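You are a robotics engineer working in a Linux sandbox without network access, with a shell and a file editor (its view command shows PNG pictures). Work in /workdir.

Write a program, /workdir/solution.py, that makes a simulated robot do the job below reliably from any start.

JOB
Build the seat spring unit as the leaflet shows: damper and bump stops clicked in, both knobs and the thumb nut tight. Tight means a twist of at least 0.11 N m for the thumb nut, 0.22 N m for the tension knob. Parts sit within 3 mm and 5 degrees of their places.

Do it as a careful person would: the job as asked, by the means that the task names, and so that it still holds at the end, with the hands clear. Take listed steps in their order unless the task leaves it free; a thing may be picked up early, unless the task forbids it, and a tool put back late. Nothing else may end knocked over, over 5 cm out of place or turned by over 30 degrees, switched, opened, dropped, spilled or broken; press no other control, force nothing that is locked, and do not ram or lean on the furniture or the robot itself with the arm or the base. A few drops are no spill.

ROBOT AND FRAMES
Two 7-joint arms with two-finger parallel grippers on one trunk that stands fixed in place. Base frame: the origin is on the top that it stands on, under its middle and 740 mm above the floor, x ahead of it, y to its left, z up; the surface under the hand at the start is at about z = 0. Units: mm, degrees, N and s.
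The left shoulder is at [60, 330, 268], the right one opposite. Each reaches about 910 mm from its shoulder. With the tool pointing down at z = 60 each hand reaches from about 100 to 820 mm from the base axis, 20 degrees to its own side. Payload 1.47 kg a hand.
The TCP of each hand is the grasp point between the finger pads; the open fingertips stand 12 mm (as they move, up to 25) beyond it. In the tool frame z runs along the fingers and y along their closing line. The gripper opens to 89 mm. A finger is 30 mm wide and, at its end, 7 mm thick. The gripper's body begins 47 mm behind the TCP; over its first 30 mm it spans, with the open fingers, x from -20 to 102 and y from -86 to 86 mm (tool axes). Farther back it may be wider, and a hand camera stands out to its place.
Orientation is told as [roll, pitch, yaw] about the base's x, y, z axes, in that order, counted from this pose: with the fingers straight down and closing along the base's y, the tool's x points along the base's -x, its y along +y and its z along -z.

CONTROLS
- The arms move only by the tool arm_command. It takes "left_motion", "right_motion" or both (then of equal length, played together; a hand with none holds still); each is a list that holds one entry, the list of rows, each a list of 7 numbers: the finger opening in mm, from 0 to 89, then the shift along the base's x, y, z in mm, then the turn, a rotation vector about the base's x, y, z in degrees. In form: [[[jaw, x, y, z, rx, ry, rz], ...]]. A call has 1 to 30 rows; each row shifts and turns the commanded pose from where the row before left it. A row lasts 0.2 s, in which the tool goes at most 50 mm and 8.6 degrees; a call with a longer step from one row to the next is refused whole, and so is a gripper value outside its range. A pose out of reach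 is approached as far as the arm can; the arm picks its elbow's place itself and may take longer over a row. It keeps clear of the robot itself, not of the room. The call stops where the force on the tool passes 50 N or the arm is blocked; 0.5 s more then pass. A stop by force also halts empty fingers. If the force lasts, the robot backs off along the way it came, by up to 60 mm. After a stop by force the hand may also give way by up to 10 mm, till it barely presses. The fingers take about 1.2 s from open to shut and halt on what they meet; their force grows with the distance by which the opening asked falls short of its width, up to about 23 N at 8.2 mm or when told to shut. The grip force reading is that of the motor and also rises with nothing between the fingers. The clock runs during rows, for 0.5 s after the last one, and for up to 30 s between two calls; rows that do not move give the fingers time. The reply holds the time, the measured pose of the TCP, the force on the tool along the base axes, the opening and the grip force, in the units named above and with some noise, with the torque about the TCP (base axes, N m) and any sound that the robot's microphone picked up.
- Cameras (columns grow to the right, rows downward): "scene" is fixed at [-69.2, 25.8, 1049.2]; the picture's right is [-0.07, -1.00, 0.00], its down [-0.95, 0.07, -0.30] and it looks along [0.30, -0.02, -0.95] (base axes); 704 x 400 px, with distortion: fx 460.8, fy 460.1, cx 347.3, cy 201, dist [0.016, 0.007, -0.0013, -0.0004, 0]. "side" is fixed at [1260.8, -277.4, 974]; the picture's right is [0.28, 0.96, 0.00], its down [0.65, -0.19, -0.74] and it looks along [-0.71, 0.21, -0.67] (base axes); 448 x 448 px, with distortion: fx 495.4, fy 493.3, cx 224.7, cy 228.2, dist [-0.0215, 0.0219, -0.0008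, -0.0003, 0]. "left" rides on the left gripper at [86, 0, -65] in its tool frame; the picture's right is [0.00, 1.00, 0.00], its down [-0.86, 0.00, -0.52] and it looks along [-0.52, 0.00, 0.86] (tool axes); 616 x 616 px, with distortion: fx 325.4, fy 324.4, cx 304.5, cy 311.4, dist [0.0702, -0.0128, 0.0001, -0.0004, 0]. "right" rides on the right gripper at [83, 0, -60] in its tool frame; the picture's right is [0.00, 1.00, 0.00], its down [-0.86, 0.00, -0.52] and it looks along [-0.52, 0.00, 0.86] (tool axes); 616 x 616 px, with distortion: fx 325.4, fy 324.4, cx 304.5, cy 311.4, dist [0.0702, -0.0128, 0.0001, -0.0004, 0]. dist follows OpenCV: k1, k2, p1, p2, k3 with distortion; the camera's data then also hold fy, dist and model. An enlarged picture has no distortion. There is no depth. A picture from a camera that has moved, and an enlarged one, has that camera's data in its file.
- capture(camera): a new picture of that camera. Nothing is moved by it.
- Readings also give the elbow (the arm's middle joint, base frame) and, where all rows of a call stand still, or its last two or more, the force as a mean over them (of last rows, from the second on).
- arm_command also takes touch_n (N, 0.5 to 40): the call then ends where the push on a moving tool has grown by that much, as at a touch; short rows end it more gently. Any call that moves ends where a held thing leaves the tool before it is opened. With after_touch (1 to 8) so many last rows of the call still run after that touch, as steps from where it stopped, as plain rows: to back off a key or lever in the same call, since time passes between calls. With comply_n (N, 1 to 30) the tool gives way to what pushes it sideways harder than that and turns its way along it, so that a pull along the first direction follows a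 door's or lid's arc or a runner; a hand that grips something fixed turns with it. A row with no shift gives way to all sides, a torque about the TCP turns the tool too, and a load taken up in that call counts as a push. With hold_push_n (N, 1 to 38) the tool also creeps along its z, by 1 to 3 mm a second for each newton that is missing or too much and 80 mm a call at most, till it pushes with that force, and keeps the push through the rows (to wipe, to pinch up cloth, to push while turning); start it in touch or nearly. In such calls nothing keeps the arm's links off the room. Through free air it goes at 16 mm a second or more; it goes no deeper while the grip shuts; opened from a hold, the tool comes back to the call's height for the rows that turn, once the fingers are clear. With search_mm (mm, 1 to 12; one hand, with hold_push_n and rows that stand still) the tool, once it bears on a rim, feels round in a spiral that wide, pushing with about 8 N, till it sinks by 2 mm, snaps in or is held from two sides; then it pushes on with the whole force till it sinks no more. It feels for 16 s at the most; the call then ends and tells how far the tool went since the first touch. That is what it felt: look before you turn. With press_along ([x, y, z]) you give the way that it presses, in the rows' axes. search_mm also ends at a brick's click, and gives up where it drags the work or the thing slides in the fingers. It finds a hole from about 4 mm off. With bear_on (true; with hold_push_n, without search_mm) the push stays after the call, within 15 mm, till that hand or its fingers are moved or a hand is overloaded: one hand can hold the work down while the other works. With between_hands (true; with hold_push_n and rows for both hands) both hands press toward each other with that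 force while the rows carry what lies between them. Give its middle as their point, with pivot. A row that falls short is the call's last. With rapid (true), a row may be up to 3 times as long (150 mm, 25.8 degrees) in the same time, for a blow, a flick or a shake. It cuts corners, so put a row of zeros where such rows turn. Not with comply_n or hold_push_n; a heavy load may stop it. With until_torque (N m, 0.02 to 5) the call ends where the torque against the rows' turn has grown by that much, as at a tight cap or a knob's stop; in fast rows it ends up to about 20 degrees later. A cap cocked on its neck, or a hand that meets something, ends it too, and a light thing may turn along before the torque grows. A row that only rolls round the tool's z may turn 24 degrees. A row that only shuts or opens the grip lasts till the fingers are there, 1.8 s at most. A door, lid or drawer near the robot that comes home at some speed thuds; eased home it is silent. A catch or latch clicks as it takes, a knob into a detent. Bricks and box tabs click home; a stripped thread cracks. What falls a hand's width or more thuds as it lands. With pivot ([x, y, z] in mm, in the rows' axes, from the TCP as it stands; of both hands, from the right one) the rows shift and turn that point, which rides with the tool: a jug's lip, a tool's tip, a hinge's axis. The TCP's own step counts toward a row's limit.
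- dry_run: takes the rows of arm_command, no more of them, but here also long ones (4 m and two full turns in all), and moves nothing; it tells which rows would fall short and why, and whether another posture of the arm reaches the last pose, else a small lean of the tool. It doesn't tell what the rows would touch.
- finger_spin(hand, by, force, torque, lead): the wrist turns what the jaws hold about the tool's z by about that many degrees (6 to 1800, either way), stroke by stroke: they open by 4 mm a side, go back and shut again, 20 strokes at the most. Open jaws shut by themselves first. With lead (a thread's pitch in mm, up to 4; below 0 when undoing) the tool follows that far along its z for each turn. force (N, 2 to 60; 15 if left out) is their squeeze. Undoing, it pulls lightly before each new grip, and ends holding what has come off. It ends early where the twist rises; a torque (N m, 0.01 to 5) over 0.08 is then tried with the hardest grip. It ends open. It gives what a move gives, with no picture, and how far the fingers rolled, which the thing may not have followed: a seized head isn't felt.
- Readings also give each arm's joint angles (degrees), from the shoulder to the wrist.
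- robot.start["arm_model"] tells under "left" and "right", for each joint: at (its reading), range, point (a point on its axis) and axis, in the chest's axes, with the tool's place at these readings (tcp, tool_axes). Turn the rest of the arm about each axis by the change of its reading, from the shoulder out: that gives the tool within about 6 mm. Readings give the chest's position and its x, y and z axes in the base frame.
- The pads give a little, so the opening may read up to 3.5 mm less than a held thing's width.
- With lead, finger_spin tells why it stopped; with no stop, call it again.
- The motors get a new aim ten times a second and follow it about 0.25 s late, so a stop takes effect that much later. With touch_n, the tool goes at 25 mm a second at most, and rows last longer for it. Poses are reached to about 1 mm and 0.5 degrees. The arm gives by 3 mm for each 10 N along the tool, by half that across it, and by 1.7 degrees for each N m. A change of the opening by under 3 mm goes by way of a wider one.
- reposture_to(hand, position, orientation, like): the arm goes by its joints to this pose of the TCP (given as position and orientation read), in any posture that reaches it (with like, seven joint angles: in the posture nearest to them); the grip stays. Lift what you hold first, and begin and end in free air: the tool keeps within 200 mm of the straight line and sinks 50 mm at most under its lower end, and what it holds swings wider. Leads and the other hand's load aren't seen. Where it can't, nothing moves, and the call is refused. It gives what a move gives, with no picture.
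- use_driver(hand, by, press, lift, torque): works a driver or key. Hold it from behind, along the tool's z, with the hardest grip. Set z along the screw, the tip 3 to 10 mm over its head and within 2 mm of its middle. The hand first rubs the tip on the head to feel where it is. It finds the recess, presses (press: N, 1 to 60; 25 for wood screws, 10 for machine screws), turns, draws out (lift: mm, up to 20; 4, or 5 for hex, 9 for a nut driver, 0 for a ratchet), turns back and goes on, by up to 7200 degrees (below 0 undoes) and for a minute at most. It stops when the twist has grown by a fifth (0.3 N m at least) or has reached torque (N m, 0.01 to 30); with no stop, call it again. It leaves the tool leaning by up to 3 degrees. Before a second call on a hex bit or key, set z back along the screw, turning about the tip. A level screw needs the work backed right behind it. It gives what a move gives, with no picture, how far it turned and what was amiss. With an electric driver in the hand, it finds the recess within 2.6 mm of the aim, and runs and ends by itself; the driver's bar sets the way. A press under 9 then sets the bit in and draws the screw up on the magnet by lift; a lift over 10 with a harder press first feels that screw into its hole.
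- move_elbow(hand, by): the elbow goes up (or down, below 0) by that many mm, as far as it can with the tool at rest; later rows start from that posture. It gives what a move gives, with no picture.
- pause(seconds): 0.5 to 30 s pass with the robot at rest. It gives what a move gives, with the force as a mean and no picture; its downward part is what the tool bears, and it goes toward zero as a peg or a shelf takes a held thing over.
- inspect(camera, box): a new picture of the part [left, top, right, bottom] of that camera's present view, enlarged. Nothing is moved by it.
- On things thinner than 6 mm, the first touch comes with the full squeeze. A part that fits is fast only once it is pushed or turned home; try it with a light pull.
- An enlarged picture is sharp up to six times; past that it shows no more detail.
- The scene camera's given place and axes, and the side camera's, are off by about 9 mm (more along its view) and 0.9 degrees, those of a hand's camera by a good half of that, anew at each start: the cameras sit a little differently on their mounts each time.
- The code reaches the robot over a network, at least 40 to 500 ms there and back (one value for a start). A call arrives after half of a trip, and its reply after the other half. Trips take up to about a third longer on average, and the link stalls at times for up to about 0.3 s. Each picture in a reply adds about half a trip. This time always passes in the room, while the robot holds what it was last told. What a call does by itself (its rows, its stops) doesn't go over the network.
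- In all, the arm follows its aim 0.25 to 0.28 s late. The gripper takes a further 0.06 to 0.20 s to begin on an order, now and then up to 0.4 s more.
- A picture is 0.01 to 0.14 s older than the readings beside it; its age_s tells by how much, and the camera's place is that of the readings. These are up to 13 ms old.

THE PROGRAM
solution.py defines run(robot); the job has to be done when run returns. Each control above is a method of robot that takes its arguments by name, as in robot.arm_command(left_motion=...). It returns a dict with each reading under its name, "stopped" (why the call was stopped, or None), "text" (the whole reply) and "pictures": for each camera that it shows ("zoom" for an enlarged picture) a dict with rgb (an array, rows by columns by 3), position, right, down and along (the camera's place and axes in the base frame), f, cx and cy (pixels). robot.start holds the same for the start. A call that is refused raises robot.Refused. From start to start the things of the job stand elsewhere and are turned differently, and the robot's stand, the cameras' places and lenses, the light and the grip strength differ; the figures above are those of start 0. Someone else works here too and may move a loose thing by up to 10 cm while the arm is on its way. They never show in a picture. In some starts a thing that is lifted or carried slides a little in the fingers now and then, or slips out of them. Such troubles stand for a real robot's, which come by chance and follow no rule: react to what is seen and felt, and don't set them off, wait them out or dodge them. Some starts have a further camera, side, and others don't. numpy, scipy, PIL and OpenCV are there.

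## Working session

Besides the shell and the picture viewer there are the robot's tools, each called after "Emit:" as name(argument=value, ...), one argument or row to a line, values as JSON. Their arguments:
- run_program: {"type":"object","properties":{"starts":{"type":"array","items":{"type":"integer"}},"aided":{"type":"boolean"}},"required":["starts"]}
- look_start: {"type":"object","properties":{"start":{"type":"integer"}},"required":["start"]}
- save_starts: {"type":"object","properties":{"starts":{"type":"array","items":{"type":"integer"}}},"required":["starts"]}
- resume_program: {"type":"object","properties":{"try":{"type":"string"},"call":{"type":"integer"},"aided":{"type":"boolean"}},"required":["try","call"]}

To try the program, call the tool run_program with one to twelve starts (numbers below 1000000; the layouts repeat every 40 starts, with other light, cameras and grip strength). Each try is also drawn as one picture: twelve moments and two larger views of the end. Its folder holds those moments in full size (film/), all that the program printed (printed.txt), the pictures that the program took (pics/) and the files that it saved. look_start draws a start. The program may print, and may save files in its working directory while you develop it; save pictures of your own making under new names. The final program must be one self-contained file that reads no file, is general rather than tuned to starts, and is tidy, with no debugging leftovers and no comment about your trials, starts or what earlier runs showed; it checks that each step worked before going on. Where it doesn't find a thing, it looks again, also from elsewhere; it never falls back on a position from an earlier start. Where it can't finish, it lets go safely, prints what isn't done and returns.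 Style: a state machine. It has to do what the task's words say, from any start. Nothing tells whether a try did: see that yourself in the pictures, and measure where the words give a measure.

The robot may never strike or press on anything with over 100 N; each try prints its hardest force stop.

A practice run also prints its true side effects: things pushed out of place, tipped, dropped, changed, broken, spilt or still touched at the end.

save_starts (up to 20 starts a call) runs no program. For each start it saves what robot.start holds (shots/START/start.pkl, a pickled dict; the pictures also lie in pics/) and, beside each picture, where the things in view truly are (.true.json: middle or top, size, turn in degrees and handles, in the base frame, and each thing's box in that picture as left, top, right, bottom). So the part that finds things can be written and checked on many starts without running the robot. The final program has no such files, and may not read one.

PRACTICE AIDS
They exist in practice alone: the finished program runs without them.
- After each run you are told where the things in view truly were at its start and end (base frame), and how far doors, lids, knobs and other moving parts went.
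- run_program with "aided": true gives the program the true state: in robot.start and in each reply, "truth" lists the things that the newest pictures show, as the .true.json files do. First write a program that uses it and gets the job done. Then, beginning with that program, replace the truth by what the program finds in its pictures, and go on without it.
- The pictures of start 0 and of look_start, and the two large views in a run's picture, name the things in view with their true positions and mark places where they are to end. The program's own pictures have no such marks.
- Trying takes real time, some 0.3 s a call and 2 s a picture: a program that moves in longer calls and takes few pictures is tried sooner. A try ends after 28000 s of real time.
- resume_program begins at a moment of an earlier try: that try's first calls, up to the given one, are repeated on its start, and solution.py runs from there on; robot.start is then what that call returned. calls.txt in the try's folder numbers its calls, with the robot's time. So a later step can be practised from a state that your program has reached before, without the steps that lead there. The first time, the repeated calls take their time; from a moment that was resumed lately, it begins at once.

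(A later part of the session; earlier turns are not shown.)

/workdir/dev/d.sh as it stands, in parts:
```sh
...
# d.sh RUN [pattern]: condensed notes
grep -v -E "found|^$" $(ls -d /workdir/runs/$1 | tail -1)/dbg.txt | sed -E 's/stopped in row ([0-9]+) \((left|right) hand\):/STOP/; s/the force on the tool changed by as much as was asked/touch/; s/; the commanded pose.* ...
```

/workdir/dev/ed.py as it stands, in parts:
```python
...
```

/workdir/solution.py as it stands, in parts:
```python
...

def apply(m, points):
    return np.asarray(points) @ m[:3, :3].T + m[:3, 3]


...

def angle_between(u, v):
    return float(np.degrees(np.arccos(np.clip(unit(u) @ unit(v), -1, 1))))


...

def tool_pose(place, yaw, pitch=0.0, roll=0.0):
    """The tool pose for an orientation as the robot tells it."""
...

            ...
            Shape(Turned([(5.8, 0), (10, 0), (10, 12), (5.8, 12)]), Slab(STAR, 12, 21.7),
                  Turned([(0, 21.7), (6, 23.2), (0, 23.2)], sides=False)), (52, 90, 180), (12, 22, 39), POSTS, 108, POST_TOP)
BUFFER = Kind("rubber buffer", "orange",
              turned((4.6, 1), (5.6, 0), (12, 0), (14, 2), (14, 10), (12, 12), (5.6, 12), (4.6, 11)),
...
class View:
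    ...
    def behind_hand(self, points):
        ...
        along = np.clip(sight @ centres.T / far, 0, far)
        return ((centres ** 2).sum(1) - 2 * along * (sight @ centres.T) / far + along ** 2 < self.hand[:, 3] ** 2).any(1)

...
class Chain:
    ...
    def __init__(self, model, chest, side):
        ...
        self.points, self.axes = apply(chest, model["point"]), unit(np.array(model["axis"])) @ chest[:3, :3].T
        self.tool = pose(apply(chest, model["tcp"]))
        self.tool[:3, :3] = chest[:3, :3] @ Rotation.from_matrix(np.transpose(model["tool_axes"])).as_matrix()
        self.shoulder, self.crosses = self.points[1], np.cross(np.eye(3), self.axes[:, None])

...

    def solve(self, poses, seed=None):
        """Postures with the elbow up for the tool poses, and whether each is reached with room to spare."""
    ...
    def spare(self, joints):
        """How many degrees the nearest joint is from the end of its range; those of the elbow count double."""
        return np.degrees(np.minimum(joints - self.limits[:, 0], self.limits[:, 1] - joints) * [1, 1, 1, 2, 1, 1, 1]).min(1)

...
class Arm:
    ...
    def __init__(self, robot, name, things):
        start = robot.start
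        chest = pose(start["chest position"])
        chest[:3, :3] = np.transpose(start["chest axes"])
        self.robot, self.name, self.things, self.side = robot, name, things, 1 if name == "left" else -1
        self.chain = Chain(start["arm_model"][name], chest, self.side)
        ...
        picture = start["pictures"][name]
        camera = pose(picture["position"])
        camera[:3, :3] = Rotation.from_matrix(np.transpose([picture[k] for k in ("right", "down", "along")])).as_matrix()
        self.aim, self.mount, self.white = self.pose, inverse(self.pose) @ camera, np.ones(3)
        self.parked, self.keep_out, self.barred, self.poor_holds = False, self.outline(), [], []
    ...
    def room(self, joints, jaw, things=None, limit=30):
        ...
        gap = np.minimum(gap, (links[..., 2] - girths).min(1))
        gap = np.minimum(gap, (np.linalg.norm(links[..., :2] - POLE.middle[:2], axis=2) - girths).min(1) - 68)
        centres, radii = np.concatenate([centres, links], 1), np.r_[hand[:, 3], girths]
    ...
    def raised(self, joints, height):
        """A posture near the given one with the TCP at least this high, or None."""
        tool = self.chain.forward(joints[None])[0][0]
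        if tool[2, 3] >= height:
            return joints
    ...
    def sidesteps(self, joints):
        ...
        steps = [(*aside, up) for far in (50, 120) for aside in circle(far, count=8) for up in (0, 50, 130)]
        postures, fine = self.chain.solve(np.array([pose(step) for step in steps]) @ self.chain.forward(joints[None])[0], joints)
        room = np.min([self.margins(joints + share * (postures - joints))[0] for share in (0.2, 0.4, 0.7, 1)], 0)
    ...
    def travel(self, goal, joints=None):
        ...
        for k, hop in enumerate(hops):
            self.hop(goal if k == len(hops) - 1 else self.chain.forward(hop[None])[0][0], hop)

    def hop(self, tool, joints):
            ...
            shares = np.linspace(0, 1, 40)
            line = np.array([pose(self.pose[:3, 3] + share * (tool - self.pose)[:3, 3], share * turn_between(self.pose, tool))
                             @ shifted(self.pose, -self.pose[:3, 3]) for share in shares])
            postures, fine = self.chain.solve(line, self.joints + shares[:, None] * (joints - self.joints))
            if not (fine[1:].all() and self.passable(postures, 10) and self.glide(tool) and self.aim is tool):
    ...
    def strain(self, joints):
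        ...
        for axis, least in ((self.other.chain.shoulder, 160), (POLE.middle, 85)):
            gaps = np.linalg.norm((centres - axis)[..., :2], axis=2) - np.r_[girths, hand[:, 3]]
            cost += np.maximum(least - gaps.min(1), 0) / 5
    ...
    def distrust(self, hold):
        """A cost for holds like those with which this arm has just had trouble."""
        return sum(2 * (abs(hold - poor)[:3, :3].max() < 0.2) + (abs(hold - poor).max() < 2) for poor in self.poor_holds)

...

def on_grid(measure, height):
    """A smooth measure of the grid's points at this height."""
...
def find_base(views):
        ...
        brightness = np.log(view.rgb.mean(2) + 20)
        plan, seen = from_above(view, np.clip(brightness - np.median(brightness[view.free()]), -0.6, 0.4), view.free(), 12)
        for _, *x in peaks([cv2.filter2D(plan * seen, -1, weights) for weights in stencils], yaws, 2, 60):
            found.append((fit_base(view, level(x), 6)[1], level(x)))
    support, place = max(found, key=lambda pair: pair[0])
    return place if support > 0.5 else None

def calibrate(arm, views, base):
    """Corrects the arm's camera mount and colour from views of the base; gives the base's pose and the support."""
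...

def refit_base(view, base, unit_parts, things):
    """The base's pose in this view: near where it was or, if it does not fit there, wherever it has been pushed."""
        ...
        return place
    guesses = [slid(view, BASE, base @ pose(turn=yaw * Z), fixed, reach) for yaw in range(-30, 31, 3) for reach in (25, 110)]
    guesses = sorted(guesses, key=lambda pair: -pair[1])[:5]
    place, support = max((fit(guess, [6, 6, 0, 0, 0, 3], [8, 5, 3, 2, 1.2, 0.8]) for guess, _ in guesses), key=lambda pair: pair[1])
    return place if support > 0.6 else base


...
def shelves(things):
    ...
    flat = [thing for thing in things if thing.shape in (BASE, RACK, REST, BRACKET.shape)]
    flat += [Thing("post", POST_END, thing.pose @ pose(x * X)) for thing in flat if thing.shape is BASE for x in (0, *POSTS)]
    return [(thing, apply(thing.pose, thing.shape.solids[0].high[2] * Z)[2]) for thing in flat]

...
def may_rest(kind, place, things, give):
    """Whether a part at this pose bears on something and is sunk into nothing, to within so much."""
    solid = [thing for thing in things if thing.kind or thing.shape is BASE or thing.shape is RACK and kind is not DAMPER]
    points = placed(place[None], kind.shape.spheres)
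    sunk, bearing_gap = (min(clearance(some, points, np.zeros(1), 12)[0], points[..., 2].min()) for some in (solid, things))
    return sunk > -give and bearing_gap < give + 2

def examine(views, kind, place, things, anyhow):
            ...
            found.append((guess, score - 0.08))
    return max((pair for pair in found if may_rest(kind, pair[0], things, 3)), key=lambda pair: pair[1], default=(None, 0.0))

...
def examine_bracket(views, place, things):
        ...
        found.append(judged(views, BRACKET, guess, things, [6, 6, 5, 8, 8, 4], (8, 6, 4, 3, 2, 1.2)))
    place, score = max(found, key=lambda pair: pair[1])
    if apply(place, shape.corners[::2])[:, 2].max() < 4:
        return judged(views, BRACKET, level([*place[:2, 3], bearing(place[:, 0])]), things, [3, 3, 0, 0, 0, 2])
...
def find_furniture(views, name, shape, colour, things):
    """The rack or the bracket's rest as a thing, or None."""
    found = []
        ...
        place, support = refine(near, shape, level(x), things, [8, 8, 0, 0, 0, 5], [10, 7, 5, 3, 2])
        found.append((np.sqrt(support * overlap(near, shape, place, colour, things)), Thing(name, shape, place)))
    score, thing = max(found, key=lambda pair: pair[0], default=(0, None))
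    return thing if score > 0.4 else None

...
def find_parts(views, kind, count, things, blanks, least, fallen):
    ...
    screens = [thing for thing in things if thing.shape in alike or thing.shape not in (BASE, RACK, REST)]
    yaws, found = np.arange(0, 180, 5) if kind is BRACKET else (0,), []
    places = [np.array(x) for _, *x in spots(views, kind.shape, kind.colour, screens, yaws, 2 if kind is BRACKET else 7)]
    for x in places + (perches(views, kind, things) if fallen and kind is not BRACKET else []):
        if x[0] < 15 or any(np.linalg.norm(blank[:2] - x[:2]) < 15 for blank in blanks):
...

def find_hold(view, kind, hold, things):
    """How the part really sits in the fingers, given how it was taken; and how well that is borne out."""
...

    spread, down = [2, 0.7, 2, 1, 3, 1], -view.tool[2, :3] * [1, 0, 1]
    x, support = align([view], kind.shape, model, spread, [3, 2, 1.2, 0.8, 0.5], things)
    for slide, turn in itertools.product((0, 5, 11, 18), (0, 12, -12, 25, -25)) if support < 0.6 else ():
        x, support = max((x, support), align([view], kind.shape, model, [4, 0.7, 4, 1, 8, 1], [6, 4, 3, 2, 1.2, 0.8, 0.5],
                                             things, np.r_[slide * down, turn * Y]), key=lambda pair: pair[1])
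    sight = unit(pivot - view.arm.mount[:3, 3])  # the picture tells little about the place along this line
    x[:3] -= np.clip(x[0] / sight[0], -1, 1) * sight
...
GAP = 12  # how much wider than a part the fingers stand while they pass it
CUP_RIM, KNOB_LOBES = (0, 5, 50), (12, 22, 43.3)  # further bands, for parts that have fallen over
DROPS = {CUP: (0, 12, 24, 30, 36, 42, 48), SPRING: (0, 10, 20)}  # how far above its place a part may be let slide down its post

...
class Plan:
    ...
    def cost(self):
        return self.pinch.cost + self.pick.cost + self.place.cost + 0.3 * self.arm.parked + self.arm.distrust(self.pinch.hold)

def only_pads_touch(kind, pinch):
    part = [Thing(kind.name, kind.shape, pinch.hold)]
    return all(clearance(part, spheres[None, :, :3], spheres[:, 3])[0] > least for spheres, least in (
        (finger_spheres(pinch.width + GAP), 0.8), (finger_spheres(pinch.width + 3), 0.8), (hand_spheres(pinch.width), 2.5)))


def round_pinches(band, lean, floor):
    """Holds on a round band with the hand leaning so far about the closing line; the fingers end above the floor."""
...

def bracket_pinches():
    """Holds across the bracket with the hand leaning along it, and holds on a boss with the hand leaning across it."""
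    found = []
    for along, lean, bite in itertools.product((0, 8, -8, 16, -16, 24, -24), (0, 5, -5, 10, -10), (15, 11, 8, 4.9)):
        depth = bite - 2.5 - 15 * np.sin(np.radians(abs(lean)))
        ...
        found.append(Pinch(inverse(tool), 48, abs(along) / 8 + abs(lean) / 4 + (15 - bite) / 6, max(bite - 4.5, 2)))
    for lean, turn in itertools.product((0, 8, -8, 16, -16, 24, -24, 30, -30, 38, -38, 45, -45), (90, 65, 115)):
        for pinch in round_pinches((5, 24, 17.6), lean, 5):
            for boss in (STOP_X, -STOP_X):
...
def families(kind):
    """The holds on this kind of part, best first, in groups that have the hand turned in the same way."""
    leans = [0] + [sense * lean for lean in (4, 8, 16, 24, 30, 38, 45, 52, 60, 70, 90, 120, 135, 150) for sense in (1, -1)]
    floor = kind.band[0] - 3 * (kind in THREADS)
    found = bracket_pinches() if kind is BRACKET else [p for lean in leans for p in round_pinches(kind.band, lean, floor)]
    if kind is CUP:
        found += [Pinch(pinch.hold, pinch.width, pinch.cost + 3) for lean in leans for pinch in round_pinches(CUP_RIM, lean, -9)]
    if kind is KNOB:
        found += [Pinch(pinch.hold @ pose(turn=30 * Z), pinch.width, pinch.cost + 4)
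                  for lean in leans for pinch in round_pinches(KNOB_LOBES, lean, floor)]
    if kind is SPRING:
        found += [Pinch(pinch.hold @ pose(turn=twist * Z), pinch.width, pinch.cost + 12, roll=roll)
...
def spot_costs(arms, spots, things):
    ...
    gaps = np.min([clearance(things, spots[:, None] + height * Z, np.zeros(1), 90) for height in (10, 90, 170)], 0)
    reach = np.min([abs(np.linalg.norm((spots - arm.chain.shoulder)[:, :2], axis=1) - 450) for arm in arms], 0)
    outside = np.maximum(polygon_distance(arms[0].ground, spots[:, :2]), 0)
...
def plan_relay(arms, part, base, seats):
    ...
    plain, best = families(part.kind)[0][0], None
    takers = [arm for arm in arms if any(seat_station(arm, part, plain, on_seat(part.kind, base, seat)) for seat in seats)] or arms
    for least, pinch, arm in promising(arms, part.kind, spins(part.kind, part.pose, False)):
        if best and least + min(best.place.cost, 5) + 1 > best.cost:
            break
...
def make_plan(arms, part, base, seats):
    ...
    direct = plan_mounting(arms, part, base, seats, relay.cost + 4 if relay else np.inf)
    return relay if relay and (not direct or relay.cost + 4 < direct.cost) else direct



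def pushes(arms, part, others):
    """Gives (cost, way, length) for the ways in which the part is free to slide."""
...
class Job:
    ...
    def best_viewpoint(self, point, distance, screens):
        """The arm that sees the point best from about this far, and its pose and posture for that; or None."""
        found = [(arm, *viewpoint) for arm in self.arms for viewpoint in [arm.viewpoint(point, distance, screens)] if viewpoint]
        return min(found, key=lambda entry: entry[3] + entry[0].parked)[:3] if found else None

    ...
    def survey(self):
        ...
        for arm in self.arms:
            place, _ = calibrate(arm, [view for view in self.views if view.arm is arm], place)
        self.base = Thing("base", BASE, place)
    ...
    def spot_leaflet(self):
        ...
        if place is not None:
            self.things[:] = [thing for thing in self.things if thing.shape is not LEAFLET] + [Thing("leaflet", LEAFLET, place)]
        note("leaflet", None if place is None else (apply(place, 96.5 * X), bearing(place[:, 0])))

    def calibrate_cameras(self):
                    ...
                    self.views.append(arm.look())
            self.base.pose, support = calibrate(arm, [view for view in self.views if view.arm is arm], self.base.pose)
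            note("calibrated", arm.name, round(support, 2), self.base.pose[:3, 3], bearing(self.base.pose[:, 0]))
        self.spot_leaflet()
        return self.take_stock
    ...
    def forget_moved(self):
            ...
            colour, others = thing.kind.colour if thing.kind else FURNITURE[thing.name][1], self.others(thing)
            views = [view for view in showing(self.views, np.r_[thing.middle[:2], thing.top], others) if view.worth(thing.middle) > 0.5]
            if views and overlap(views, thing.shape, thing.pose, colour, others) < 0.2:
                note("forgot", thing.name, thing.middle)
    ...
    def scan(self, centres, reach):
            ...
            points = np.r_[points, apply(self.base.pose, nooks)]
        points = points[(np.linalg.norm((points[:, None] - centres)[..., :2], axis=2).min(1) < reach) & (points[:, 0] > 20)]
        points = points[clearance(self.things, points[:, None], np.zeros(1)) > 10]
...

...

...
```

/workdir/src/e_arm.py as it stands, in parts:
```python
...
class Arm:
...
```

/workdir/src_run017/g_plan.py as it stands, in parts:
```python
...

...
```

```bash
cd /workdir; python - <<'E'
exec(open('dev/ed.py').read())
sub('c_parts','''sides=False)), (52, 90, 180), (12, 22, 39), POSTS, 108, POST_TOP)''','''sides=False)),
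            (52, 90, 180), (12, 22, 39), POSTS, 108, POST_TOP)''')
sub('d_view','''        return ((centres ** 2).sum(1) - 2 * along * (sight @ centres.T) / far + along ** 2 < self.hand[:, 3] ** 2).any(1)''',
'''        squares = (centres ** 2).sum(1) - 2 * along * (sight @ centres.T) / far + along ** 2
        return (squares < self.hand[:, 3] ** 2).any(1)''')
sub('e_arm','''        return np.degrees(np.minimum(joints - self.limits[:, 0], self.limits[:, 1] - joints) * [1, 1, 1, 2, 1, 1, 1]).min(1)''',
'''        left = np.minimum(joints - self.limits[:, 0], self.limits[:, 1] - joints)
        return np.degrees(left * [1, 1, 1, 2, 1, 1, 1]).min(1)''')
sub('e_arm','''        camera = pose(picture["position"])
        camera[:3, :3] = Rotation.from_matrix(np.transpose([picture[k] for k in ("right", "down", "along")])).as_matrix()
''','''        camera = frame(picture["position"], [picture[axis] for axis in ("right", "down", "along")])
''')
sub('e_arm','''        chest = pose(start["chest position"])
        chest[:3, :3] = np.transpose(start["chest axes"])
''','''        chest = frame(start["chest position"], start["chest axes"])
''')
sub('e_arm','''        self.tool = pose(apply(chest, model["tcp"]))
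        self.tool[:3, :3] = chest[:3, :3] @ Rotation.from_matrix(np.transpose(model["tool_axes"])).as_matrix()
''','''        self.tool = chest @ frame(model["tcp"], model["tool_axes"])
''')
sub('a_head','''def apply(m, points):''','''def frame(place, axes):
    """The pose with this place and these three axes."""
    return pose(place, Rotation.from_matrix(np.transpose(axes)).as_rotvec(degrees=True))


def apply(m, points):''')
sub('a_head','''def angle_between(u, v):''','''def blend(a, b, share):
    """The pose so far along the straight way from a to b."""
    return pose(a[:3, 3] + share * (b - a)[:3, 3], share * turn_between(a, b)) @ shifted(a, -a[:3, 3])


def flat_distance(a, b):
    """How far apart the points are, seen from above."""
    return np.linalg.norm((a - b)[..., :2], axis=-1)


def angle_between(u, v):''')
sub('e_arm','''            gap = np.minimum(gap, (np.linalg.norm((centres - arm.chain.shoulder)[..., :2], axis=2) - hand[:, 3]).min(1) - 80)''',
'''            gap = np.minimum(gap, (flat_distance(centres, arm.chain.shoulder) - hand[:, 3]).min(1) - 80)''')
sub('e_arm','''(np.linalg.norm(links[..., :2] - POLE.middle[:2], axis=2) - girths).min(1) - 68)''','''(flat_distance(links, POLE.middle) - girths).min(1) - 68)''')
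sub('e_arm','''            gaps = np.linalg.norm((centres - axis)[..., :2], axis=2) - np.r_[girths, hand[:, 3]]''','''            gaps = flat_distance(centres, axis) - np.r_[girths, hand[:, 3]]''')
sub('e_arm','''        postures, fine = self.chain.solve(np.array([pose(step) for step in steps]) @ self.chain.forward(joints[None])[0], joints)''',
'''        postures, fine = self.chain.solve(np.array([shifted(self.chain.tool_at(joints), step) for step in steps]), joints)''')
sub('e_arm','''postures, fine = self.chain.solve(np.array([shifted(self.chain.tool_at(joints), step) for step in steps]), joints)''',
'''tool = self.chain.tool_at(joints)
        postures, fine = self.chain.solve(np.array([shifted(tool, step) for step in steps]), joints)''')
sub('e_arm','''        tool = self.chain.forward(joints[None])[0][0]
        if tool[2, 3]''','''        tool = self.chain.tool_at(joints)
        if tool[2, 3]''')
sub('e_arm','''self.chain.forward(hop[None])[0][0], hop)''','''self.chain.tool_at(hop), hop)''')
sub('e_arm','''    def solve(self, poses, seed=None):''','''    def tool_at(self, posture):
        return self.forward(posture[None])[0][0]

    def solve(self, poses, seed=None):''')
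sub('e_arm','''            line = np.array([pose(self.pose[:3, 3] + share * (tool - self.pose)[:3, 3], share * turn_between(self.pose, tool))
                             @ shifted(self.pose, -self.pose[:3, 3]) for share in shares])
''','''            line = np.array([blend(self.pose, tool, share) for share in shares])
''')
sub('e_arm','''        return sum(2 * (abs(hold - poor)[:3, :3].max() < 0.2) + (abs(hold - poor).max() < 2) for poor in self.poor_holds)''',
'''        changes = [abs(hold - poor) for poor in self.poor_holds]
        return sum(2 * (change[:3, :3].max() < 0.2) + (change.max() < 2) for change in changes)''')
sub('f_find','''        plan, seen = from_above(view, np.clip(brightness - np.median(brightness[view.free()]), -0.6, 0.4), view.free(), 12)''',
'''        brightness = np.clip(brightness - np.median(brightness[view.free()]), -0.6, 0.4)
        plan, seen = from_above(view, brightness, view.free(), PLATE_TOP)''')
cut('f_find','def calibrate(arm, views, base):','def refit_base(','''def table_colour(views, base):
    """The colour of the table round the base, with green as 1."""
    corners = apply(base, np.c_[plate(330, 150, 50), np.zeros(8)])
    ring, colours = np.vstack([np.linspace(a, b, 15) for a, b in zip(corners, np.roll(corners, 1, 0))]), []
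    for view in views:
        pixels = view.project(ring)
        colours += list(np.exp(view.sample(pixels, 2))[view.shows(pixels) & ~view.behind_hand(ring)] - 40)
    return np.median([colour / colour[1] for colour in colours], 0)


def calibrate(arm, views, base):
    """Corrects the arm's camera mount and colour from its views of the base; gives the base's pose."""
    fits = [(view, *fit_base(view, base, 25)) for view in views if view.arm is arm]
    fits = [(view, place) for view, place, support in fits if support > 0.45]
    if not fits:
        return base
    views, places = zip(*fits)
    slopes = np.vstack([np.c_[np.eye(3, 2), -view.pose[:3, :3]] for view in views] + [0.15 * np.eye(3, 5, 2)])
    misses = np.concatenate([place[:3, 3] - base[:3, 3] for place in places] + [np.zeros(3)])
    coarse = np.linalg.lstsq(slopes, misses, rcond=None)[0]
    turn = np.median([wrap(bearing(place[:, 0]) - bearing(base[:, 0])) for place in places])
    mount = arm.mount = arm.mount @ pose(coarse[2:])

    def model(x, view):
        return view.pose @ inverse(view.tool @ mount @ pose(x[3:6], x[6:9])) @ base @ level(x)

    x, _ = align(views, BASE, model, [5, 5, 1, 5, 5, 5, 0.6, 0.6, 0.6], [5, 4, 3, 2, 1.5, 1, 0.7],
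                 start=np.r_[coarse[:2] @ base[:2, :2], turn, np.zeros(6)])
    note("calibrated", arm.name, len(views), _, (base @ level(x))[:3, 3], bearing((base @ level(x))[:, 0]))
    arm.mount = mount @ pose(x[3:6], x[6:9])
    arm.white = table_colour(views, base @ level(x))
    return base @ level(x)


''')
sub('h_job','''            place, _ = calibrate(arm, [view for view in self.views if view.arm is arm], place)''','''            place = calibrate(arm, self.views, place)''')
sub('h_job','''            self.base.pose, support = calibrate(arm, [view for view in self.views if view.arm is arm], self.base.pose)
            note("calibrated", arm.name, round(support, 2), self.base.pose[:3, 3], bearing(self.base.pose[:, 0]))
''','''            self.base.pose = calibrate(arm, self.views, self.base.pose)
''')
sub('f_find','''    guesses = [slid(view, BASE, base @ pose(turn=yaw * Z), fixed, reach) for yaw in range(-30, 31, 3) for reach in (25, 110)]
    guesses = sorted(guesses, key=lambda pair: -pair[1])[:5]
    place, support = max((fit(guess, [6, 6, 0, 0, 0, 3], [8, 5, 3, 2, 1.2, 0.8]) for guess, _ in guesses), key=lambda pair: pair[1])
''','''    guesses = [slid(view, BASE, base @ pose(turn=yaw * Z), fixed, reach)
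               for yaw in range(-30, 31, 3) for reach in (25, 110)]
    guesses = sorted(guesses, key=lambda pair: -pair[1])[:5]
    place, support = best_fit(fit(guess, [6, 6, 0, 0, 0, 3], [8, 5, 3, 2, 1.2, 0.8]) for guess, _ in guesses)
''')
sub('f_find','''def on_grid(measure, height):''','''def best_fit(fits):
    """Of pairs of a find and its score, the one that scores most; (None, 0) where there are none."""
    return max(fits, key=lambda pair: pair[1], default=(None, 0.0))


def on_grid(measure, height):''')
sub('f_find','''            found.append((fit_base(view, level(x), 6)[1], level(x)))
    support, place = max(found, key=lambda pair: pair[0])''','''            found.append((level(x), fit_base(view, level(x), 6)[1]))
    place, support = best_fit(found)''')
sub('f_find','''    flat += [Thing("post", POST_END, thing.pose @ pose(x * X)) for thing in flat if thing.shape is BASE for x in (0, *POSTS)]''',
'''    flat += [Thing("post", POST_END, thing.pose @ pose(x * X))
             for thing in flat if thing.shape is BASE for x in (0, *POSTS)]''')
sub('f_find','''    solid = [thing for thing in things if thing.kind or thing.shape is BASE or thing.shape is RACK and kind is not DAMPER]
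    points = placed(place[None], kind.shape.spheres)
    sunk, bearing_gap = (min(clearance(some, points, np.zeros(1), 12)[0], points[..., 2].min()) for some in (solid, things))
    return sunk > -give and bearing_gap < give + 2''','''    solid = [thing for thing in things if thing.kind or thing.shape in ((BASE,) if kind is DAMPER else (BASE, RACK))]
    points = placed(place[None], kind.shape.spheres)
    sunk, gap = (min(clearance(some, points, np.zeros(1), 12)[0], points[..., 2].min()) for some in (solid, things))
    return sunk > -give and gap < give + 2''')
sub('f_find','''    return max((pair for pair in found if may_rest(kind, pair[0], things, 3)), key=lambda pair: pair[1], default=(None, 0.0))''',
'''    return best_fit(pair for pair in found if may_rest(kind, pair[0], things, 3))''')
sub('f_find','''    place, score = max(found, key=lambda pair: pair[1])
    if apply''','''    place, score = best_fit(found)
    if apply''')
sub('f_find','''        found.append((np.sqrt(support * overlap(near, shape, place, colour, things)), Thing(name, shape, place)))
    score, thing = max(found, key=lambda pair: pair[0], default=(0, None))''','''        found.append((Thing(name, shape, place), np.sqrt(support * overlap(near, shape, place, colour, things))))
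    thing, score = best_fit(found)''')
sub('f_find','''    yaws, found = np.arange(0, 180, 5) if kind is BRACKET else (0,), []
    places = [np.array(x) for _, *x in spots(views, kind.shape, kind.colour, screens, yaws, 2 if kind is BRACKET else 7)]
''','''    yaws, most = (np.arange(0, 180, 5), 2) if kind is BRACKET else ((0,), 7)
    places, found = [np.array(x) for _, *x in spots(views, kind.shape, kind.colour, screens, yaws, most)], []
''')
sub('f_find','''        x, support = max((x, support), align([view], kind.shape, model, [4, 0.7, 4, 1, 8, 1], [6, 4, 3, 2, 1.2, 0.8, 0.5],
                                             things, np.r_[slide * down, turn * Y]), key=lambda pair: pair[1])
''','''        other = align([view], kind.shape, model, [4, 0.7, 4, 1, 8, 1], [6, 4, 3, 2, 1.2, 0.8, 0.5],
                      start=np.r_[slide * down, turn * Y])
        x, support = best_fit([(x, support), other])
''')
sub('f_find','def find_hold(view, kind, hold, things):','def find_hold(view, kind, hold):')
sub('f_find','''    spread, down = [2, 0.7, 2, 1, 3, 1], -view.tool[2, :3] * [1, 0, 1]
    x, support = align([view], kind.shape, model, spread, [3, 2, 1.2, 0.8, 0.5], things)''','''    down = -view.tool[2, :3] * [1, 0, 1]
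    x, support = align([view], kind.shape, model, [2, 0.7, 2, 1, 3, 1], [3, 2, 1.2, 0.8, 0.5])''')
sub('h_job','find_hold(view, part.kind, arm.hold, [])','find_hold(view, part.kind, arm.hold)')
sub('g_plan','''DROPS = {CUP: (0, 12, 24, 30, 36, 42, 48), SPRING: (0, 10, 20)}  # how far above its place a part may be let slide down its post''',
'''DROPS = {CUP: (0, 12, 24, 30, 36, 42, 48), SPRING: (0, 10, 20)}  # how far a part may be left to slide down its post''')
sub('g_plan','''        return self.pinch.cost + self.pick.cost + self.place.cost + 0.3 * self.arm.parked + self.arm.distrust(self.pinch.hold)''',
'''        own = self.pinch.cost + self.pick.cost + self.place.cost
        return own + 0.3 * self.arm.parked + self.arm.distrust(self.pinch.hold)''')
sub('g_plan','''    return all(clearance(part, spheres[None, :, :3], spheres[:, 3])[0] > least for spheres, least in (
        (finger_spheres(pinch.width + GAP), 0.8), (finger_spheres(pinch.width + 3), 0.8), (hand_spheres(pinch.width), 2.5)))''',
'''    tests = [(finger_spheres(pinch.width + gap), 0.8) for gap in (GAP, 3)] + [(hand_spheres(pinch.width), 2.5)]
    return all(clearance(part, spheres[None, :, :3], spheres[:, 3])[0] > least for spheres, least in tests)''')
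cut('g_plan','''    leans = [0] + [sense''','''    if kind is SPRING:''','''    floor = kind.band[0] - 3 * (kind in THREADS)
    found = bracket_pinches() if kind is BRACKET else round_pinches(kind.band, floor)
    if kind is CUP:
        found += [Pinch(pinch.hold, pinch.width, pinch.cost + 3) for pinch in round_pinches(CUP_RIM, -9)]
    if kind is KNOB:
        found += [Pinch(pinch.hold @ pose(turn=30 * Z), pinch.width, pinch.cost + 4)
                  for pinch in round_pinches(KNOB_LOBES, floor)]
''')
cut('g_plan','def round_pinches(','def bracket_pinches','''def round_pinches(band, floor, leans=LEANS):
    """Holds on a round band, with the hand leaning about the closing line; the fingers end above the floor."""
    low, high, width = band
    tip, found = finger_tip(width), []
    for lean, depth in itertools.product(leans, (2, 4, 6, 8, 10, 13, 16)):
        middle = high - 2 if abs(lean) < 40 else low + 2 if abs(lean) > 140 else (low + high) / 2
        for aside in either_way(6, 11) if lean else (0,):
            tool = pose(middle * Z, (180 + lean) * Y) @ pose([aside, 0, depth - tip])
            line = apply(inverse(tool), np.arange(low + 0.25, high, 0.5)[:, None] * Z)
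            line = line[(abs(line[:, 0]) < 14) & (line[:, 2] < tip - 1.5)]
            if len(line) >= 10 and (abs(lean) > 40 or apply(tool, tip * Z)[2] > floor):
                bite = tip - line[:, 2].min()
                cost = min(abs(lean), 60) / 12 + max(14 - len(line) / 2, 0) / 5 + max(8 - bite, 0) / 4 + abs(aside) / 16
                found.append(Pinch(inverse(tool), width, cost))
    return found


''')
sub('g_plan','''    for along, lean, bite in itertools.product((0, 8, -8, 16, -16, 24, -24), (0, 5, -5, 10, -10), (15, 11, 8, 4.9)):''',
'''    for along, lean, bite in itertools.product(either_way(8, 16, 24), either_way(5, 10), (15, 11, 8, 4.9)):''')
sub('g_plan','''itertools.product((0, 8, -8, 16, -16, 24, -24, 30, -30, 38, -38, 45, -45), (90, 65, 115)):
        for pinch in round_pinches((5, 24, 17.6), lean, 5):''','''itertools.product(either_way(8, 16, 24, 30, 38, 45), (90, 65, 115)):
        for pinch in round_pinches(BOSS_BAND, 5, [lean]):''')
sub('g_plan','''CUP_RIM, KNOB_LOBES = (0, 5, 50), (12, 22, 43.3)  # further bands, for parts that have fallen over
''','''LEANS = either_way(4, 8, 16, 24, 30, 38, 45, 52, 60, 70, 90, 120, 135, 150)
CUP_RIM, KNOB_LOBES, BOSS_BAND = (0, 5, 50), (12, 22, 43.3), (5, 24, 17.6)  # further bands that the fingers may take
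''')
sub('a_head','''def tool_pose(''','''def either_way(*sizes):
    return (0, *(sense * size for size in sizes for sense in (1, -1)))


def tool_pose(''')
sub('g_plan','''    takers = [arm for arm in arms if any(seat_station(arm, part, plain, on_seat(part.kind, base, seat)) for seat in seats)] or arms
''','''    takers = [arm for arm in arms
              if any(seat_station(arm, part, plain, on_seat(part.kind, base, seat)) for seat in seats)] or arms
''')
sub('g_plan','''np.linalg.norm((spots - arm.chain.shoulder)[:, :2], axis=1)''','''flat_distance(spots, arm.chain.shoulder)''')
sub('g_plan','''else direct



def pushes''','''else direct


def pushes''')
sub('h_job','''        found = [(arm, *viewpoint) for arm in self.arms for viewpoint in [arm.viewpoint(point, distance, screens)] if viewpoint]
''','''        viewpoints = [(arm, arm.viewpoint(point, distance, screens)) for arm in self.arms]
        found = [(arm, *viewpoint) for arm, viewpoint in viewpoints if viewpoint]
''')
sub('h_job','''            self.things[:] = [thing for thing in self.things if thing.shape is not LEAFLET] + [Thing("leaflet", LEAFLET, place)]''',
'''            self.things[:] = [thing for thing in self.things if thing.shape is not LEAFLET]
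            self.things.append(Thing("leaflet", LEAFLET, place))''')
sub('h_job','''            views = [view for view in showing(self.views, np.r_[thing.middle[:2], thing.top], others) if view.worth(thing.middle) > 0.5]
''','''            views = showing(self.views, np.r_[thing.middle[:2], thing.top], others)
            views = [view for view in views if view.worth(thing.middle) > 0.5]
''')
sub('h_job','''(np.linalg.norm((points[:, None] - centres)[..., :2], axis=2).min(1) < reach)''','''(flat_distance(points[:, None], centres).min(1) < reach)''')
cut('h_job','''    def spot_things(self, least):''','''    def look_over(self):''','''    def spot_things(self, least):
        """Adds to the things those missing ones that the views show, the plainest first."""
        for item in ("rack", BRACKET, "rest", SPRING, CUP, DAMPER, BUFFER, KNOB, STOP, NUT, BUSH):
            found = []
            if item in FURNITURE and all(thing.name != item for thing in self.things):
                found = find_furniture(self.views, item, *FURNITURE[item], self.things)
            elif item not in FURNITURE and len(self.parts(item)) < len(item.seats):
                blanks = [place for kind, place in self.blanks if kind is item]
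                count = len(item.seats) - len(self.parts(item))
                found = find_parts(self.views, item, count, self.things, blanks, least, self.trail is not None)
            note("found" if self.trail is None else "again", [(thing.name, thing.middle, round(thing.tilt)) for thing in found]) if found else None
            self.things += found

''')
sub('f_find','''    """The rack or the bracket's rest as a thing, or None."""''','''    """The rack or the bracket's rest, as a list of one thing or of none."""''')
sub('f_find','''    return thing if score > 0.4 else None''','''    return [thing] if score > 0.4 else []''')
sub('h_job','''        rise = (place - part.pose)[2, 3]
        part.pose = shifted(place, (part.pose - place)[:3, 3] * [1, 1, abs(rise) < (4.5 if kind in (SPRING, KNOB) else 3)])
''','''        as_expected = abs((place - part.pose)[2, 3]) < (4.5 if kind in (SPRING, KNOB) else 3)
        part.pose = shifted(place, (part.pose - place)[:3, 3] * [1, 1, as_expected])
''')
E
cat > dev/build.sh <<'E'
#!/bin/bash
# build.sh [extra dev files]: with arguments adds the recorder; without, strips the note() lines
cd /workdir
if [ $# = 0 ]; then cat src/*.py | grep -v -E '^ *note\(' > solution.py; else cat src/*.py "$@" dev/rec.py > solution.py; fi
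python -m py_compile solution.py
E
sed -i 's/"found|^\$"/"found|candidate|^$"/' dev/d.sh
dev/build.sh; wc solution.py; awk 'length>120' solution.py; python -m pyflakes solution.py 2>&1 | head; grep -n "force" solution.py | head -20; cat dev/t_plan.py | head -30; cat dev/t_parts.py | head -30
```

```text
  2230  14304 113668 solution.py
python3.13: No module named pyflakes
3:Lengths are in mm, angles in degrees, forces in N; poses are 4x4 matrices in the base frame.
719:        self.width, self.force = reply[f"{self.name}_width"], np.array(reply[f"{self.name}_ft_force"])
import sys; sys.path.insert(0,'dev')
from fake import *
TRUTH=pickle.load(open('/workdir/truth_all.pkl','rb'))
TN={'coil spring':'spring','seat bracket':'bracket'}; K={k.name:k for k in LEAFLET_ORDER}
import os
EXTRA=pickle.load(open('/workdir/extra.pkl','rb')) if os.path.exists('/workdir/extra.pkl') else {}
def scene(n):
    r=Fake(n); r.verbose=False; th=[Thing("clamp", CLAMP, pose()), Thing("pole", POLE, pose())]; arms=[Arm(r,h,th) for h in HANDS]; arms[0].other,arms[1].other=arms[::-1]
    for a in arms: a.joints=a.chain.solve(a.around(75,420,520)[None])[0][0]; a.pose=a.around(75,420,520); a.keep_out=a.outline()
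    T=list(TRUTH[n]); T+=[t for t in EXTRA.get(n,[]) if t['name'] not in[x['name'] for x in T]]
    for t in T:
        nm=TN.get(t['name'],t['name']); c=np.array(t['centre'],float); P=level([c[0],c[1],t['yaw']])
        if nm=='spring unit base': base=Thing('base',BASE,P); th.append(base)
        elif nm=='parts rack': th.append(Thing(nm,RACK,P))
        elif nm=='bracket rest': th.append(Thing(nm,REST,P))
        elif nm=='leaflet':
            v=unit(np.array([-P[1,0],P[0,0],0])); v*=np.sign(v@(c-base.pose[:3,3])); th.append(Thing(nm,LEAFLET,level([*(c-96.5*v)[:2],bearing(v)])@pose(turn=90*X)))
        elif nm=='bracket':
            top=t['foot_top_z'][1]; P=pose(c)@pose(turn=t['yaw']*Z)@pose(turn=(-t['tilt'] if t['tilt']>8 else 0)*X)@pose([0,0,-12]); P[2,3]+=max(0,-apply(P,BRACKET.shape.corners)[:,2].min()); th.append(Thing(nm,BRACKET.shape,P,BRACKET))
        else: th.append(Thing(nm,K[nm].shape,resting(K[nm],c,t['tilt'] if t['tilt']>20 else 0,t['yaw']),K[nm]))
    for a in arms: a.ground=cv2.convexHull(np.float32([t.middle[:2] for t in th if t.kind or t.shape in (BASE,RACK,REST)]))[:,0].astype(float)
    return arms,th,base
def desc(p): return f"{p.arm.name[0]} {p.cost:.1f}(t{angle_between(p.pinch.hold[:3,2],-Z):.0f}"+(f" d{p.place.drop}" if p.place.drop else "")+")"
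if __name__=='__main__':
  for k in LEAFLET_ORDER*(len(sys.argv)<2): p=[q for g in families(k) for q in g]; print(k.name,len(p),[(round(angle_between(q.hold[:3,2],-Z)),round(float(q.cost),1),round(float(apply(inverse(q.hold),finger_tip(q.width)*Z)[2]),1)) for q in p[:4]])
  for n in map(int,sys.argv[1:]):
    arms,th,base=scene(n); t=time.time(); out=[]
    for k in LEAFLET_ORDER:
        seats=list(k.seats)
        for part in [x for x in th if x.kind is k]:
import sys; sys.path.insert(0,'dev')
from load import *
TN={'spring':'coil spring','bracket':'seat bracket','rack':'parts rack','rest':'bracket rest'}
def note(*a): pass
def world(R,upto=None):
    V=R.views(); J=Job(R); 
    first=next((v.i for v in V if v.focal[0]>340),1e9) if upto is None else upto
    V=[v for v in V if v.i<first]
    for v in V: v.arm=J.arms[HANDS.index(v.arm.name)]
    f=R.d+'/cache.pkl'
    if not os.path.exists(f):
        base=find_base(V[:4])
        for a in J.arms: base,s=calibrate(a,[v for v in V[:4] if v.arm is a],base)
        L=find_leaflet(V[:4],base)
        for a in J.arms: base,s=calibrate(a,[v for v in V if v.arm is a][:6],base)
        pickle.dump((base,L,[(a.mount,a.white) for a in J.arms]),open(f,'wb'))
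    base,L,M=pickle.load(open(f,'rb'))
    for a,m in zip(J.arms,M): a.mount,a.white=m
    J.base=Thing('base',BASE,base); J.things+=[J.base,Thing('leaflet',LEAFLET,L)]; J.views=V
    return J
if __name__=='__main__':
  for n in sys.argv[1:]:
    R=Replay(n); J=world(R); T=TRUTH[R.layout]; t=time.time(); k=len(J.things); J.spot_things(.35); out=[]
    for p in J.things[k:]:
        d=min([(np.linalg.norm(p.middle[:2]-q['centre'][:2]),q['tilt']) for q in T if q['name']==TN.get(p.name,p.name)] or [(-1,0)]); tl=angle_between(p.pose[:3,2],Z)
        out.append(f"{p.name.split()[-1]} {getattr(p,'score',0):.2f} d{d[0]:.0f}"+(f' TILT{tl:.0f}/{d[1]:.0f}' if abs(tl-d[1])>8 else ''))
    print(n,len(out),' | '.join(out),f'{time.time()-t:.0f}s')
```

```bash
cd /workdir; export OMP_NUM_THREADS=1; python - <<'E'
exec(open('dev/ed.py').read())
sub('e_arm','''        self.width, self.force = reply[f"{self.name}_width"], np.array(reply[f"{self.name}_ft_force"])
        self.text, self.stopped = reply["text"], reply["stopped"]''','''        self.width, self.text, self.stopped = reply[f"{self.name}_width"], reply["text"], reply["stopped"]''')
E
cat >> dev/dbg.py <<'E'
_read = Arm.read
def _read_force(self, reply):
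    _read(self, reply); self.force = np.array(reply[f"{self.name}_ft_force"])
Arm.read = _read_force
E
sed -i 's/base,s=calibrate(a,\[v for v in V\[:4\] if v.arm is a\],base)/base=calibrate(a,V[:4],base)/; s/base,s=calibrate(a,\[v for v in V if v.arm is a\]\[:6\],base)/base=calibrate(a,[v for v in V if v.arm is a][:6],base)/' dev/t_parts.py
head -5 dev/fake.py; (python dev/t_plan.py | cut -c1-60; python dev/t_plan.py 10 32 26 ) 2>&1 | cut -c1-420 & (python dev/t_parts.py 017_start21 2>&1 | tail -5; python - <<'E'
import sys; sys.path.insert(0,'dev')
from load import *
b,L,M=pickle.load(open('runs/017_start21/cache.pkl','rb')); J=restore('017_start21',60); np.set_printoptions(precision=3)
print(b[:3,3],J.base.pose[:3,3]); [print(m[0][:3,3],a.mount[:3,3],m[1],a.white) for m,a in zip(M,J.arms)]
E
); wait
```

```text
import pickle,sys,time,glob
for f in sorted(glob.glob('/workdir/src/*.py')): exec(open(f).read())
np.set_printoptions(precision=1,suppress=True,linewidth=200)
class Fake:
    class Refused(Exception): pass
017_start21 15 rack 0.00 d-1 | bracket 0.00 d1 | spring 0.00 d1 | spring 0.00 d1 | cup 0.00 d2 | cup 0.00 d1 | damper 0.00 d0 | buffer 0.00 d3 | knob 0.00 d1 | knob 0.00 d1 | stop 0.00 d1 | stop 0.00 d0 | nut 0.00 d1 | bush 0.00 d0 | bush 0.00 d1 16s
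[330.046  -0.224   0.   ] [330.602   0.329   0.   ]
[ 87.747  -2.34  -62.996] [ 87.726  -2.362 -62.98 ] [1.012 1.    1.011] [1.012 1.    1.011]
[ 87.447   1.421 -61.156] [ 87.464   1.427 -61.161] [0.993 1.    1.025] [0.993 1.    1.025]
damper 507 [(0, 1.1, 42.0), (4, 1.4, 42.0), (4, 1.7, 40.8), 
bump stop 580 [(0, 0.0, 10.5), (0, 0.1, 13.5), (0, 0.7, 16.5
spring cup 482 [(0, 1.1, 6.0), (4, 1.9, 8.0), (4, 2.1, 6.8),
spring 1594 [(0, 0.0, 54.0), (0, 0.1, 57.0), (0, 0.7, 60.0),
bracket 944 [(0, 0.0, -10.0), (0, 0.7, -6.0), (0, 1.0, -10.0
guide bush 506 [(0, 0.7, 15.0), (0, 1.6, 19.0), (4, 1.0, 15.
tension knob 996 [(0, 0.8, 10.0), (0, 1.6, 14.0), (4, 1.1, 1
rubber buffer 454 [(0, 1.1, 1.5), (4, 1.4, 1.5), (4, 1.8, 1.
thumb nut 532 [(0, 0.7, 5.0), (0, 1.6, 9.0), (4, 0.7, 2.0), 
10 cup l 6.6(t38) | knob r 7.1(t30) 17s
32 cup l 6.1(t38) | bracket l 8.9(t10) | bush r 5.8(t24) | nut r 7.2(t30) 12s
26 cup l 6.1(t38) 8s
```

```bash
cd /workdir; export OMP_NUM_THREADS=1; cat > /tmp/t2.py <<'E'
import sys; sys.path.insert(0,'/workdir/dev')
from load import *
J=restore('017_start26',191,'choose')
cup=[p for p in J.parts(CUP) if not p.home][0]
print(cup.middle)
ax=J.arms[0].chain.shoulder
for r in (96.5,90,84,78):
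    cup.pose[:2,3]=ax[:2]+r*np.array([.7,.714]); t=time.time()
    p=make_plan(J.arms,cup,J.base,J.open_seats(CUP))
    print(r,p and (p.arm.name,round(p.cost,1),p.seat,round(angle_between(p.pinch.hold[:3,2],-Z)),p.pinch.width,p.pick.tool[:3,3],flat_distance(p.pick.tool[:3,3],ax),round(p.pick.cost,1)),round(time.time()-t))
    if not p:
        p=plan_nudge(J.arms,cup); print('  nudge',p and (p.arm.name,p.cost,(p.place.tool-p.pick.tool)[:3,3]),round(time.time()-t))
E
python /tmp/t2.py
```

```text
[127.2 398.8   9.5]
96.5 ('left', np.float64(14.1), -100, 38, 30, array([133.3, 404.7,  34. ]), np.float64(104.52088752164728), np.float64(7.6)) 6
90 None 7
  nudge None 14
84 None 6
  nudge None 14
78 None 5
  nudge None 14
```

```bash
cd /workdir; export OMP_NUM_THREADS=1; python - <<'E'
exec(open('dev/ed.py').read())
sub('e_arm','- hand[:, 3]).min(1) - 80)','- hand[:, 3]).min(1) - 78)')
cut('g_plan','def plan_nudge(',None,'''def plan_push(arm, part, tool, way, length, cost):
    """The plan to push the part so far along the way, with the shut fingers in line with this pose; or None."""
    others, hand = [thing for thing in arm.things if thing is not part], arm.hand(0)
    starts = np.array([shifted(tool, -back * way) for back in range(12, 120, 3)])
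    start = starts[np.argmax(clearance([part], placed(starts, hand), hand[:, 3], 5) > 4)]
    end, rise = shifted(start, (length + 4) * way), max(170 - tool[2, 3], 40)
    down, up = (np.linspace(at, shifted(at, rise * Z), 9) for at in (start, end))
    path = np.r_[down[::-1], np.linspace(start, end, 12), up]
    if min(clearance(others, placed(path, hand), hand[:, 3], 2).min(), arm.lowest(path, 0).min()) < 1.5:
        return None
    joints, fine = arm.chain.solve(path)
    if not fine.all() or abs(np.diff(joints, axis=0)).max() > 0.5:
        return None
    if min(arm.room(joints[:9], 0).min(), arm.room(joints, 0, others).min()) < 1.5:
        return None
    stations = [Station(at, rise, joints[0], 0, arm.strain(joints).max() / 2) for at in (start, end)]
    return Plan(arm, Pinch(inverse(start) @ part.pose, 0, cost), *stations, None)


def plan_nudge(arms, part):
    """The best way to push the part to where it has more room, or None."""
    others, best, tries = [thing for thing in arms[0].things if thing is not part], None, []
    floor, core = placed(part.pose[None], part.shape.spheres)[..., 2].min(), apply(part.pose, part.kind.core)
    leans = (0, 0), (25, 0), (-25, 0), (0, 25), (0, -25), (50, 0), (-50, 0), (0, 50), (0, -50)
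    for (cost, way, length), yaw, lean in itertools.product(pushes(arms, part, others), range(0, 360, 30), leans):
        tool = tool_pose((0, 0, 0), bearing(way) + yaw, *lean)
        lowest = placed(tool[None], finger_spheres(0))[..., 2].min() - 3.5
        tool = shifted(tool, np.r_[(core - apply(tool, (finger_tip(0) - 4) * Z))[:2], floor + 3 - lowest])
        for aside in either_way(9) if yaw % 180 == 90 else (0,):  # the flat of a finger pushes straight, off centre too
            tries.append((cost + np.hypot(*lean) / 25 + abs(aside) / 6, shifted(tool, aside * np.cross(way, Z)), way, length))
    for (cost, *push), arm in itertools.product(sorted(tries, key=lambda entry: entry[0]), arms):
        if best and cost + 2 > best.cost:
            break
        best = cheaper(best, plan_push(arm, part, *push, cost))
    return best
''')
sub('g_plan','''            tries.append((cost + np.hypot(*lean) / 25 + abs(aside) / 6, shifted(tool, aside * np.cross(way, Z)), way, length))''',
'''            extra = np.hypot(*lean) / 25 + abs(aside) / 6
            tries.append((cost + extra, shifted(tool, aside * np.cross(way, Z)), way, length))''')
E
cat >> /tmp/t2.py <<'E'
cup.pose[:2,3]=(311,297)
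nut=J.parts(NUT)[0]; 
for r in (90,84,78):
    nut.pose[:2,3]=ax[:2]+r*np.array([.7,.714]); t=time.time()
    p=make_plan(J.arms,nut,J.base,J.open_seats(NUT))
    print('nut',r,p and (p.arm.name,round(p.cost,1),p.seat,round(angle_between(p.pinch.hold[:3,2],-Z))),round(time.time()-t))
    if not p:
        p=plan_nudge(J.arms,nut); print('  nudge',p and (p.arm.name,p.cost,(p.place.tool-p.pick.tool)[:3,3]),round(time.time()-t))
E
python /tmp/t2.py
```

```text
[127.2 398.8   9.5]
96.5 ('left', np.float64(10.9), -100, 38, 30, array([133.3, 404.7,  34. ]), np.float64(104.52088752164728), np.float64(4.4)) 6
90 None 5
  nudge None 18
84 None 5
  nudge None 13
78 None 5
  nudge None 15
nut 90 ('left', np.float64(9.1), 0, 30) 4
nut 84 None 6
  nudge None 19
nut 78 None 7
  nudge None 17
```

```bash
cd /workdir; export OMP_NUM_THREADS=1; cat > /tmp/t3.py <<'E'
import sys; sys.path.insert(0,'/workdir/dev')
from load import *
J=restore('017_start26',191,'choose')
cup=[p for p in J.parts(CUP) if not p.home][0]
arm=J.arms[0]; ax=arm.chain.shoulder
out=unit(np.array([.7,.714,0])); tang=np.cross(Z,out)
cup.pose[:2,3]=ax[:2]+90*out[:2]
others=J.others(cup)
print([(round(c,1),round(wrap(bearing(w)-bearing(out))),l) for c,w,l in pushes(J.arms,cup,others)])
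for lean in (16,24,30,38,45,52,60):
  for r in (90,96,102,108):
    tool=pose(turn=lean*tang)@tool_pose((0,0,0),bearing(out)+180)
    lowest = placed(tool[None], finger_spheres(0))[..., 2].min() - 3.5
    tool=shifted(tool,np.r_[(ax+r*out-apply(tool,(finger_tip(0)-4)*Z))[:2],3-lowest])
    T=np.array([shifted(tool,s*tang+h*Z) for s,h in((-35,0),(0,0),(30,0),(-35,70),(-35,140))])
    q,f=arm.chain.solve(T)
    print(lean,r,f.astype(int),arm.room(q,0,others),arm.chain.spare(q),arm.lowest(T,0)[0].round(1))
E
python /tmp/t3.py
```

```text
[(np.float64(6.5), -57, np.int64(90)), (np.float64(10.1), -35, np.int64(100)), (np.float64(13.0), -12, np.int64(70)), (np.float64(15.6), 10, np.int64(70)), (np.float64(17.7), 33, np.int64(30)), (np.float64(19.0), 55, np.int64(30)), (np.float64(20.4), 78, np.int64(30)), (np.float64(22.3), 100, np.int64(30)), (np.float64(23.9), 123, np.int64(30)), (np.float64(14.1), -125, np.int64(100)), (np.float64(8.3), -102, np.int64(100)), (np.float64(5.9), -80, np.int64(100))]
16 90 [0 0 0 0 1] [ 30.   25.7  19.3  -9.1 -12.2] [ 0.   0.   0.   0.  19.8] 3.0
16 96 [0 0 0 0 1] [30.  28.6 30.  -6.7 -6.7] [ 0.   0.   0.   0.1 21. ] 3.0
16 102 [0 0 0 0 1] [30.  29.6 30.  -1.1 -1.1] [ 0.   0.   0.   1.8 22.2] 3.0
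16 108 [0 0 0 0 1] [30.  29.4 30.   4.5  4.5] [ 0.   0.   0.   3.6 23.5] 3.0
24 90 [0 0 0 1 1] [4.3 2.6 4.  3.4 3.4] [ 0.   0.   0.   9.7 27.9] 3.0
24 96 [0 0 0 1 1] [9.  3.4 7.4 9.  9. ] [ 2.1  1.   1.8 11.6 29.4] 3.0
24 102 [0 0 0 1 1] [14.6  9.4 13.1 14.6 14.6] [ 4.4  3.3  4.1 13.6 30.9] 3.0
24 108 [0 0 0 1 1] [20.3 15.4 18.9 20.3 20.3] [ 6.7  5.6  6.4 15.5 32.5] 3.0
30 90 [1 1 1 1 1] [ 3.9 -2.1  2.2  3.9  3.9] [10.5  9.5 10.2 18.2 34.1] 3.0
30 96 [1 1 1 1 1] [9.5 3.9 7.9 9.5 9.5] [12.8 11.8 12.5 20.2 35.7] 3.0
30 102 [1 1 1 1 1] [15.1  9.9 13.6 15.1 15.1] [15.1 14.1 14.8 22.3 37.4] 3.0
30 108 [1 1 1 1 1] [20.8 15.9 19.4 20.8 20.8] [17.4 16.4 17.1 24.3 39.2] 3.0
38 90 [1 1 1 1 1] [ 4.7 -1.2  3.   4.7  4.7] [24.4 23.4 24.1 29.4 42.3] 3.0
38 96 [1 1 1 1 1] [10.3  4.8  8.7 10.3 10.3] [26.7 25.7 26.4 31.5 44.2] 3.0
38 102 [1 1 1 1 1] [16.  10.8 14.5 16.  16. ] [28.9 28.  28.7 33.7 46.1] 3.0
38 108 [1 1 1 1 1] [21.7 16.8 20.2 21.7 21.7] [31.2 30.4 31.  35.9 48. ] 3.0
45 90 [1 1 1 1 1] [ 5.6 -0.3  3.9  5.6  5.6] [36.2 35.3 35.9 39.  49.4] -11.2
45 96 [1 1 1 1 1] [11.2  5.7  9.6 11.2 11.2] [38.5 37.6 38.3 41.3 51.5] -11.2
45 102 [1 1 1 1 1] [16.8 11.7 15.4 16.8 16.8] [40.8 40.  40.6 43.5 53.5] -11.2
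45 108 [1 1 1 1 1] [22.5 17.7 21.1 22.5 22.5] [43.1 42.3 42.9 45.8 55.6] -11.2
52 90 [1 1 1 1 1] [6.5 0.8 4.9 6.5 6.5] [47.7 46.9 47.5 48.5 56.4] -26.0
52 96 [1 1 1 1 1] [12.2  6.8 10.6 12.2 12.2] [50.1 49.3 49.9 50.8 58.6] -26.0
52 102 [1 1 1 1 1] [17.8 12.8 16.4 17.8 17.8] [52.4 51.6 52.2 53.1 60.8] -26.0
52 108 [1 1 1 1 1] [23.6 18.8 22.2 23.6 23.6] [54.8 54.  54.6 55.5 63. ] -26.0
60 90 [1 1 1 1 1] [7.8 2.1 6.2 7.8 7.8] [60.7 59.9 60.5 59.  64.1] -42.7
60 96 [1 1 1 1 1] [13.4  8.1 11.9 13.4 13.4] [63.1 62.3 62.9 61.4 66.4] -42.7
60 102 [1 1 1 1 1] [19.1 14.1 17.7 19.1 19.1] [65.4 64.7 65.2 63.8 68.8] -42.7
60 108 [1 1 1 1 1] [24.8 20.1 23.5 24.8 24.8] [67.8 67.1 67.6 66.2 71.1] -42.7
```

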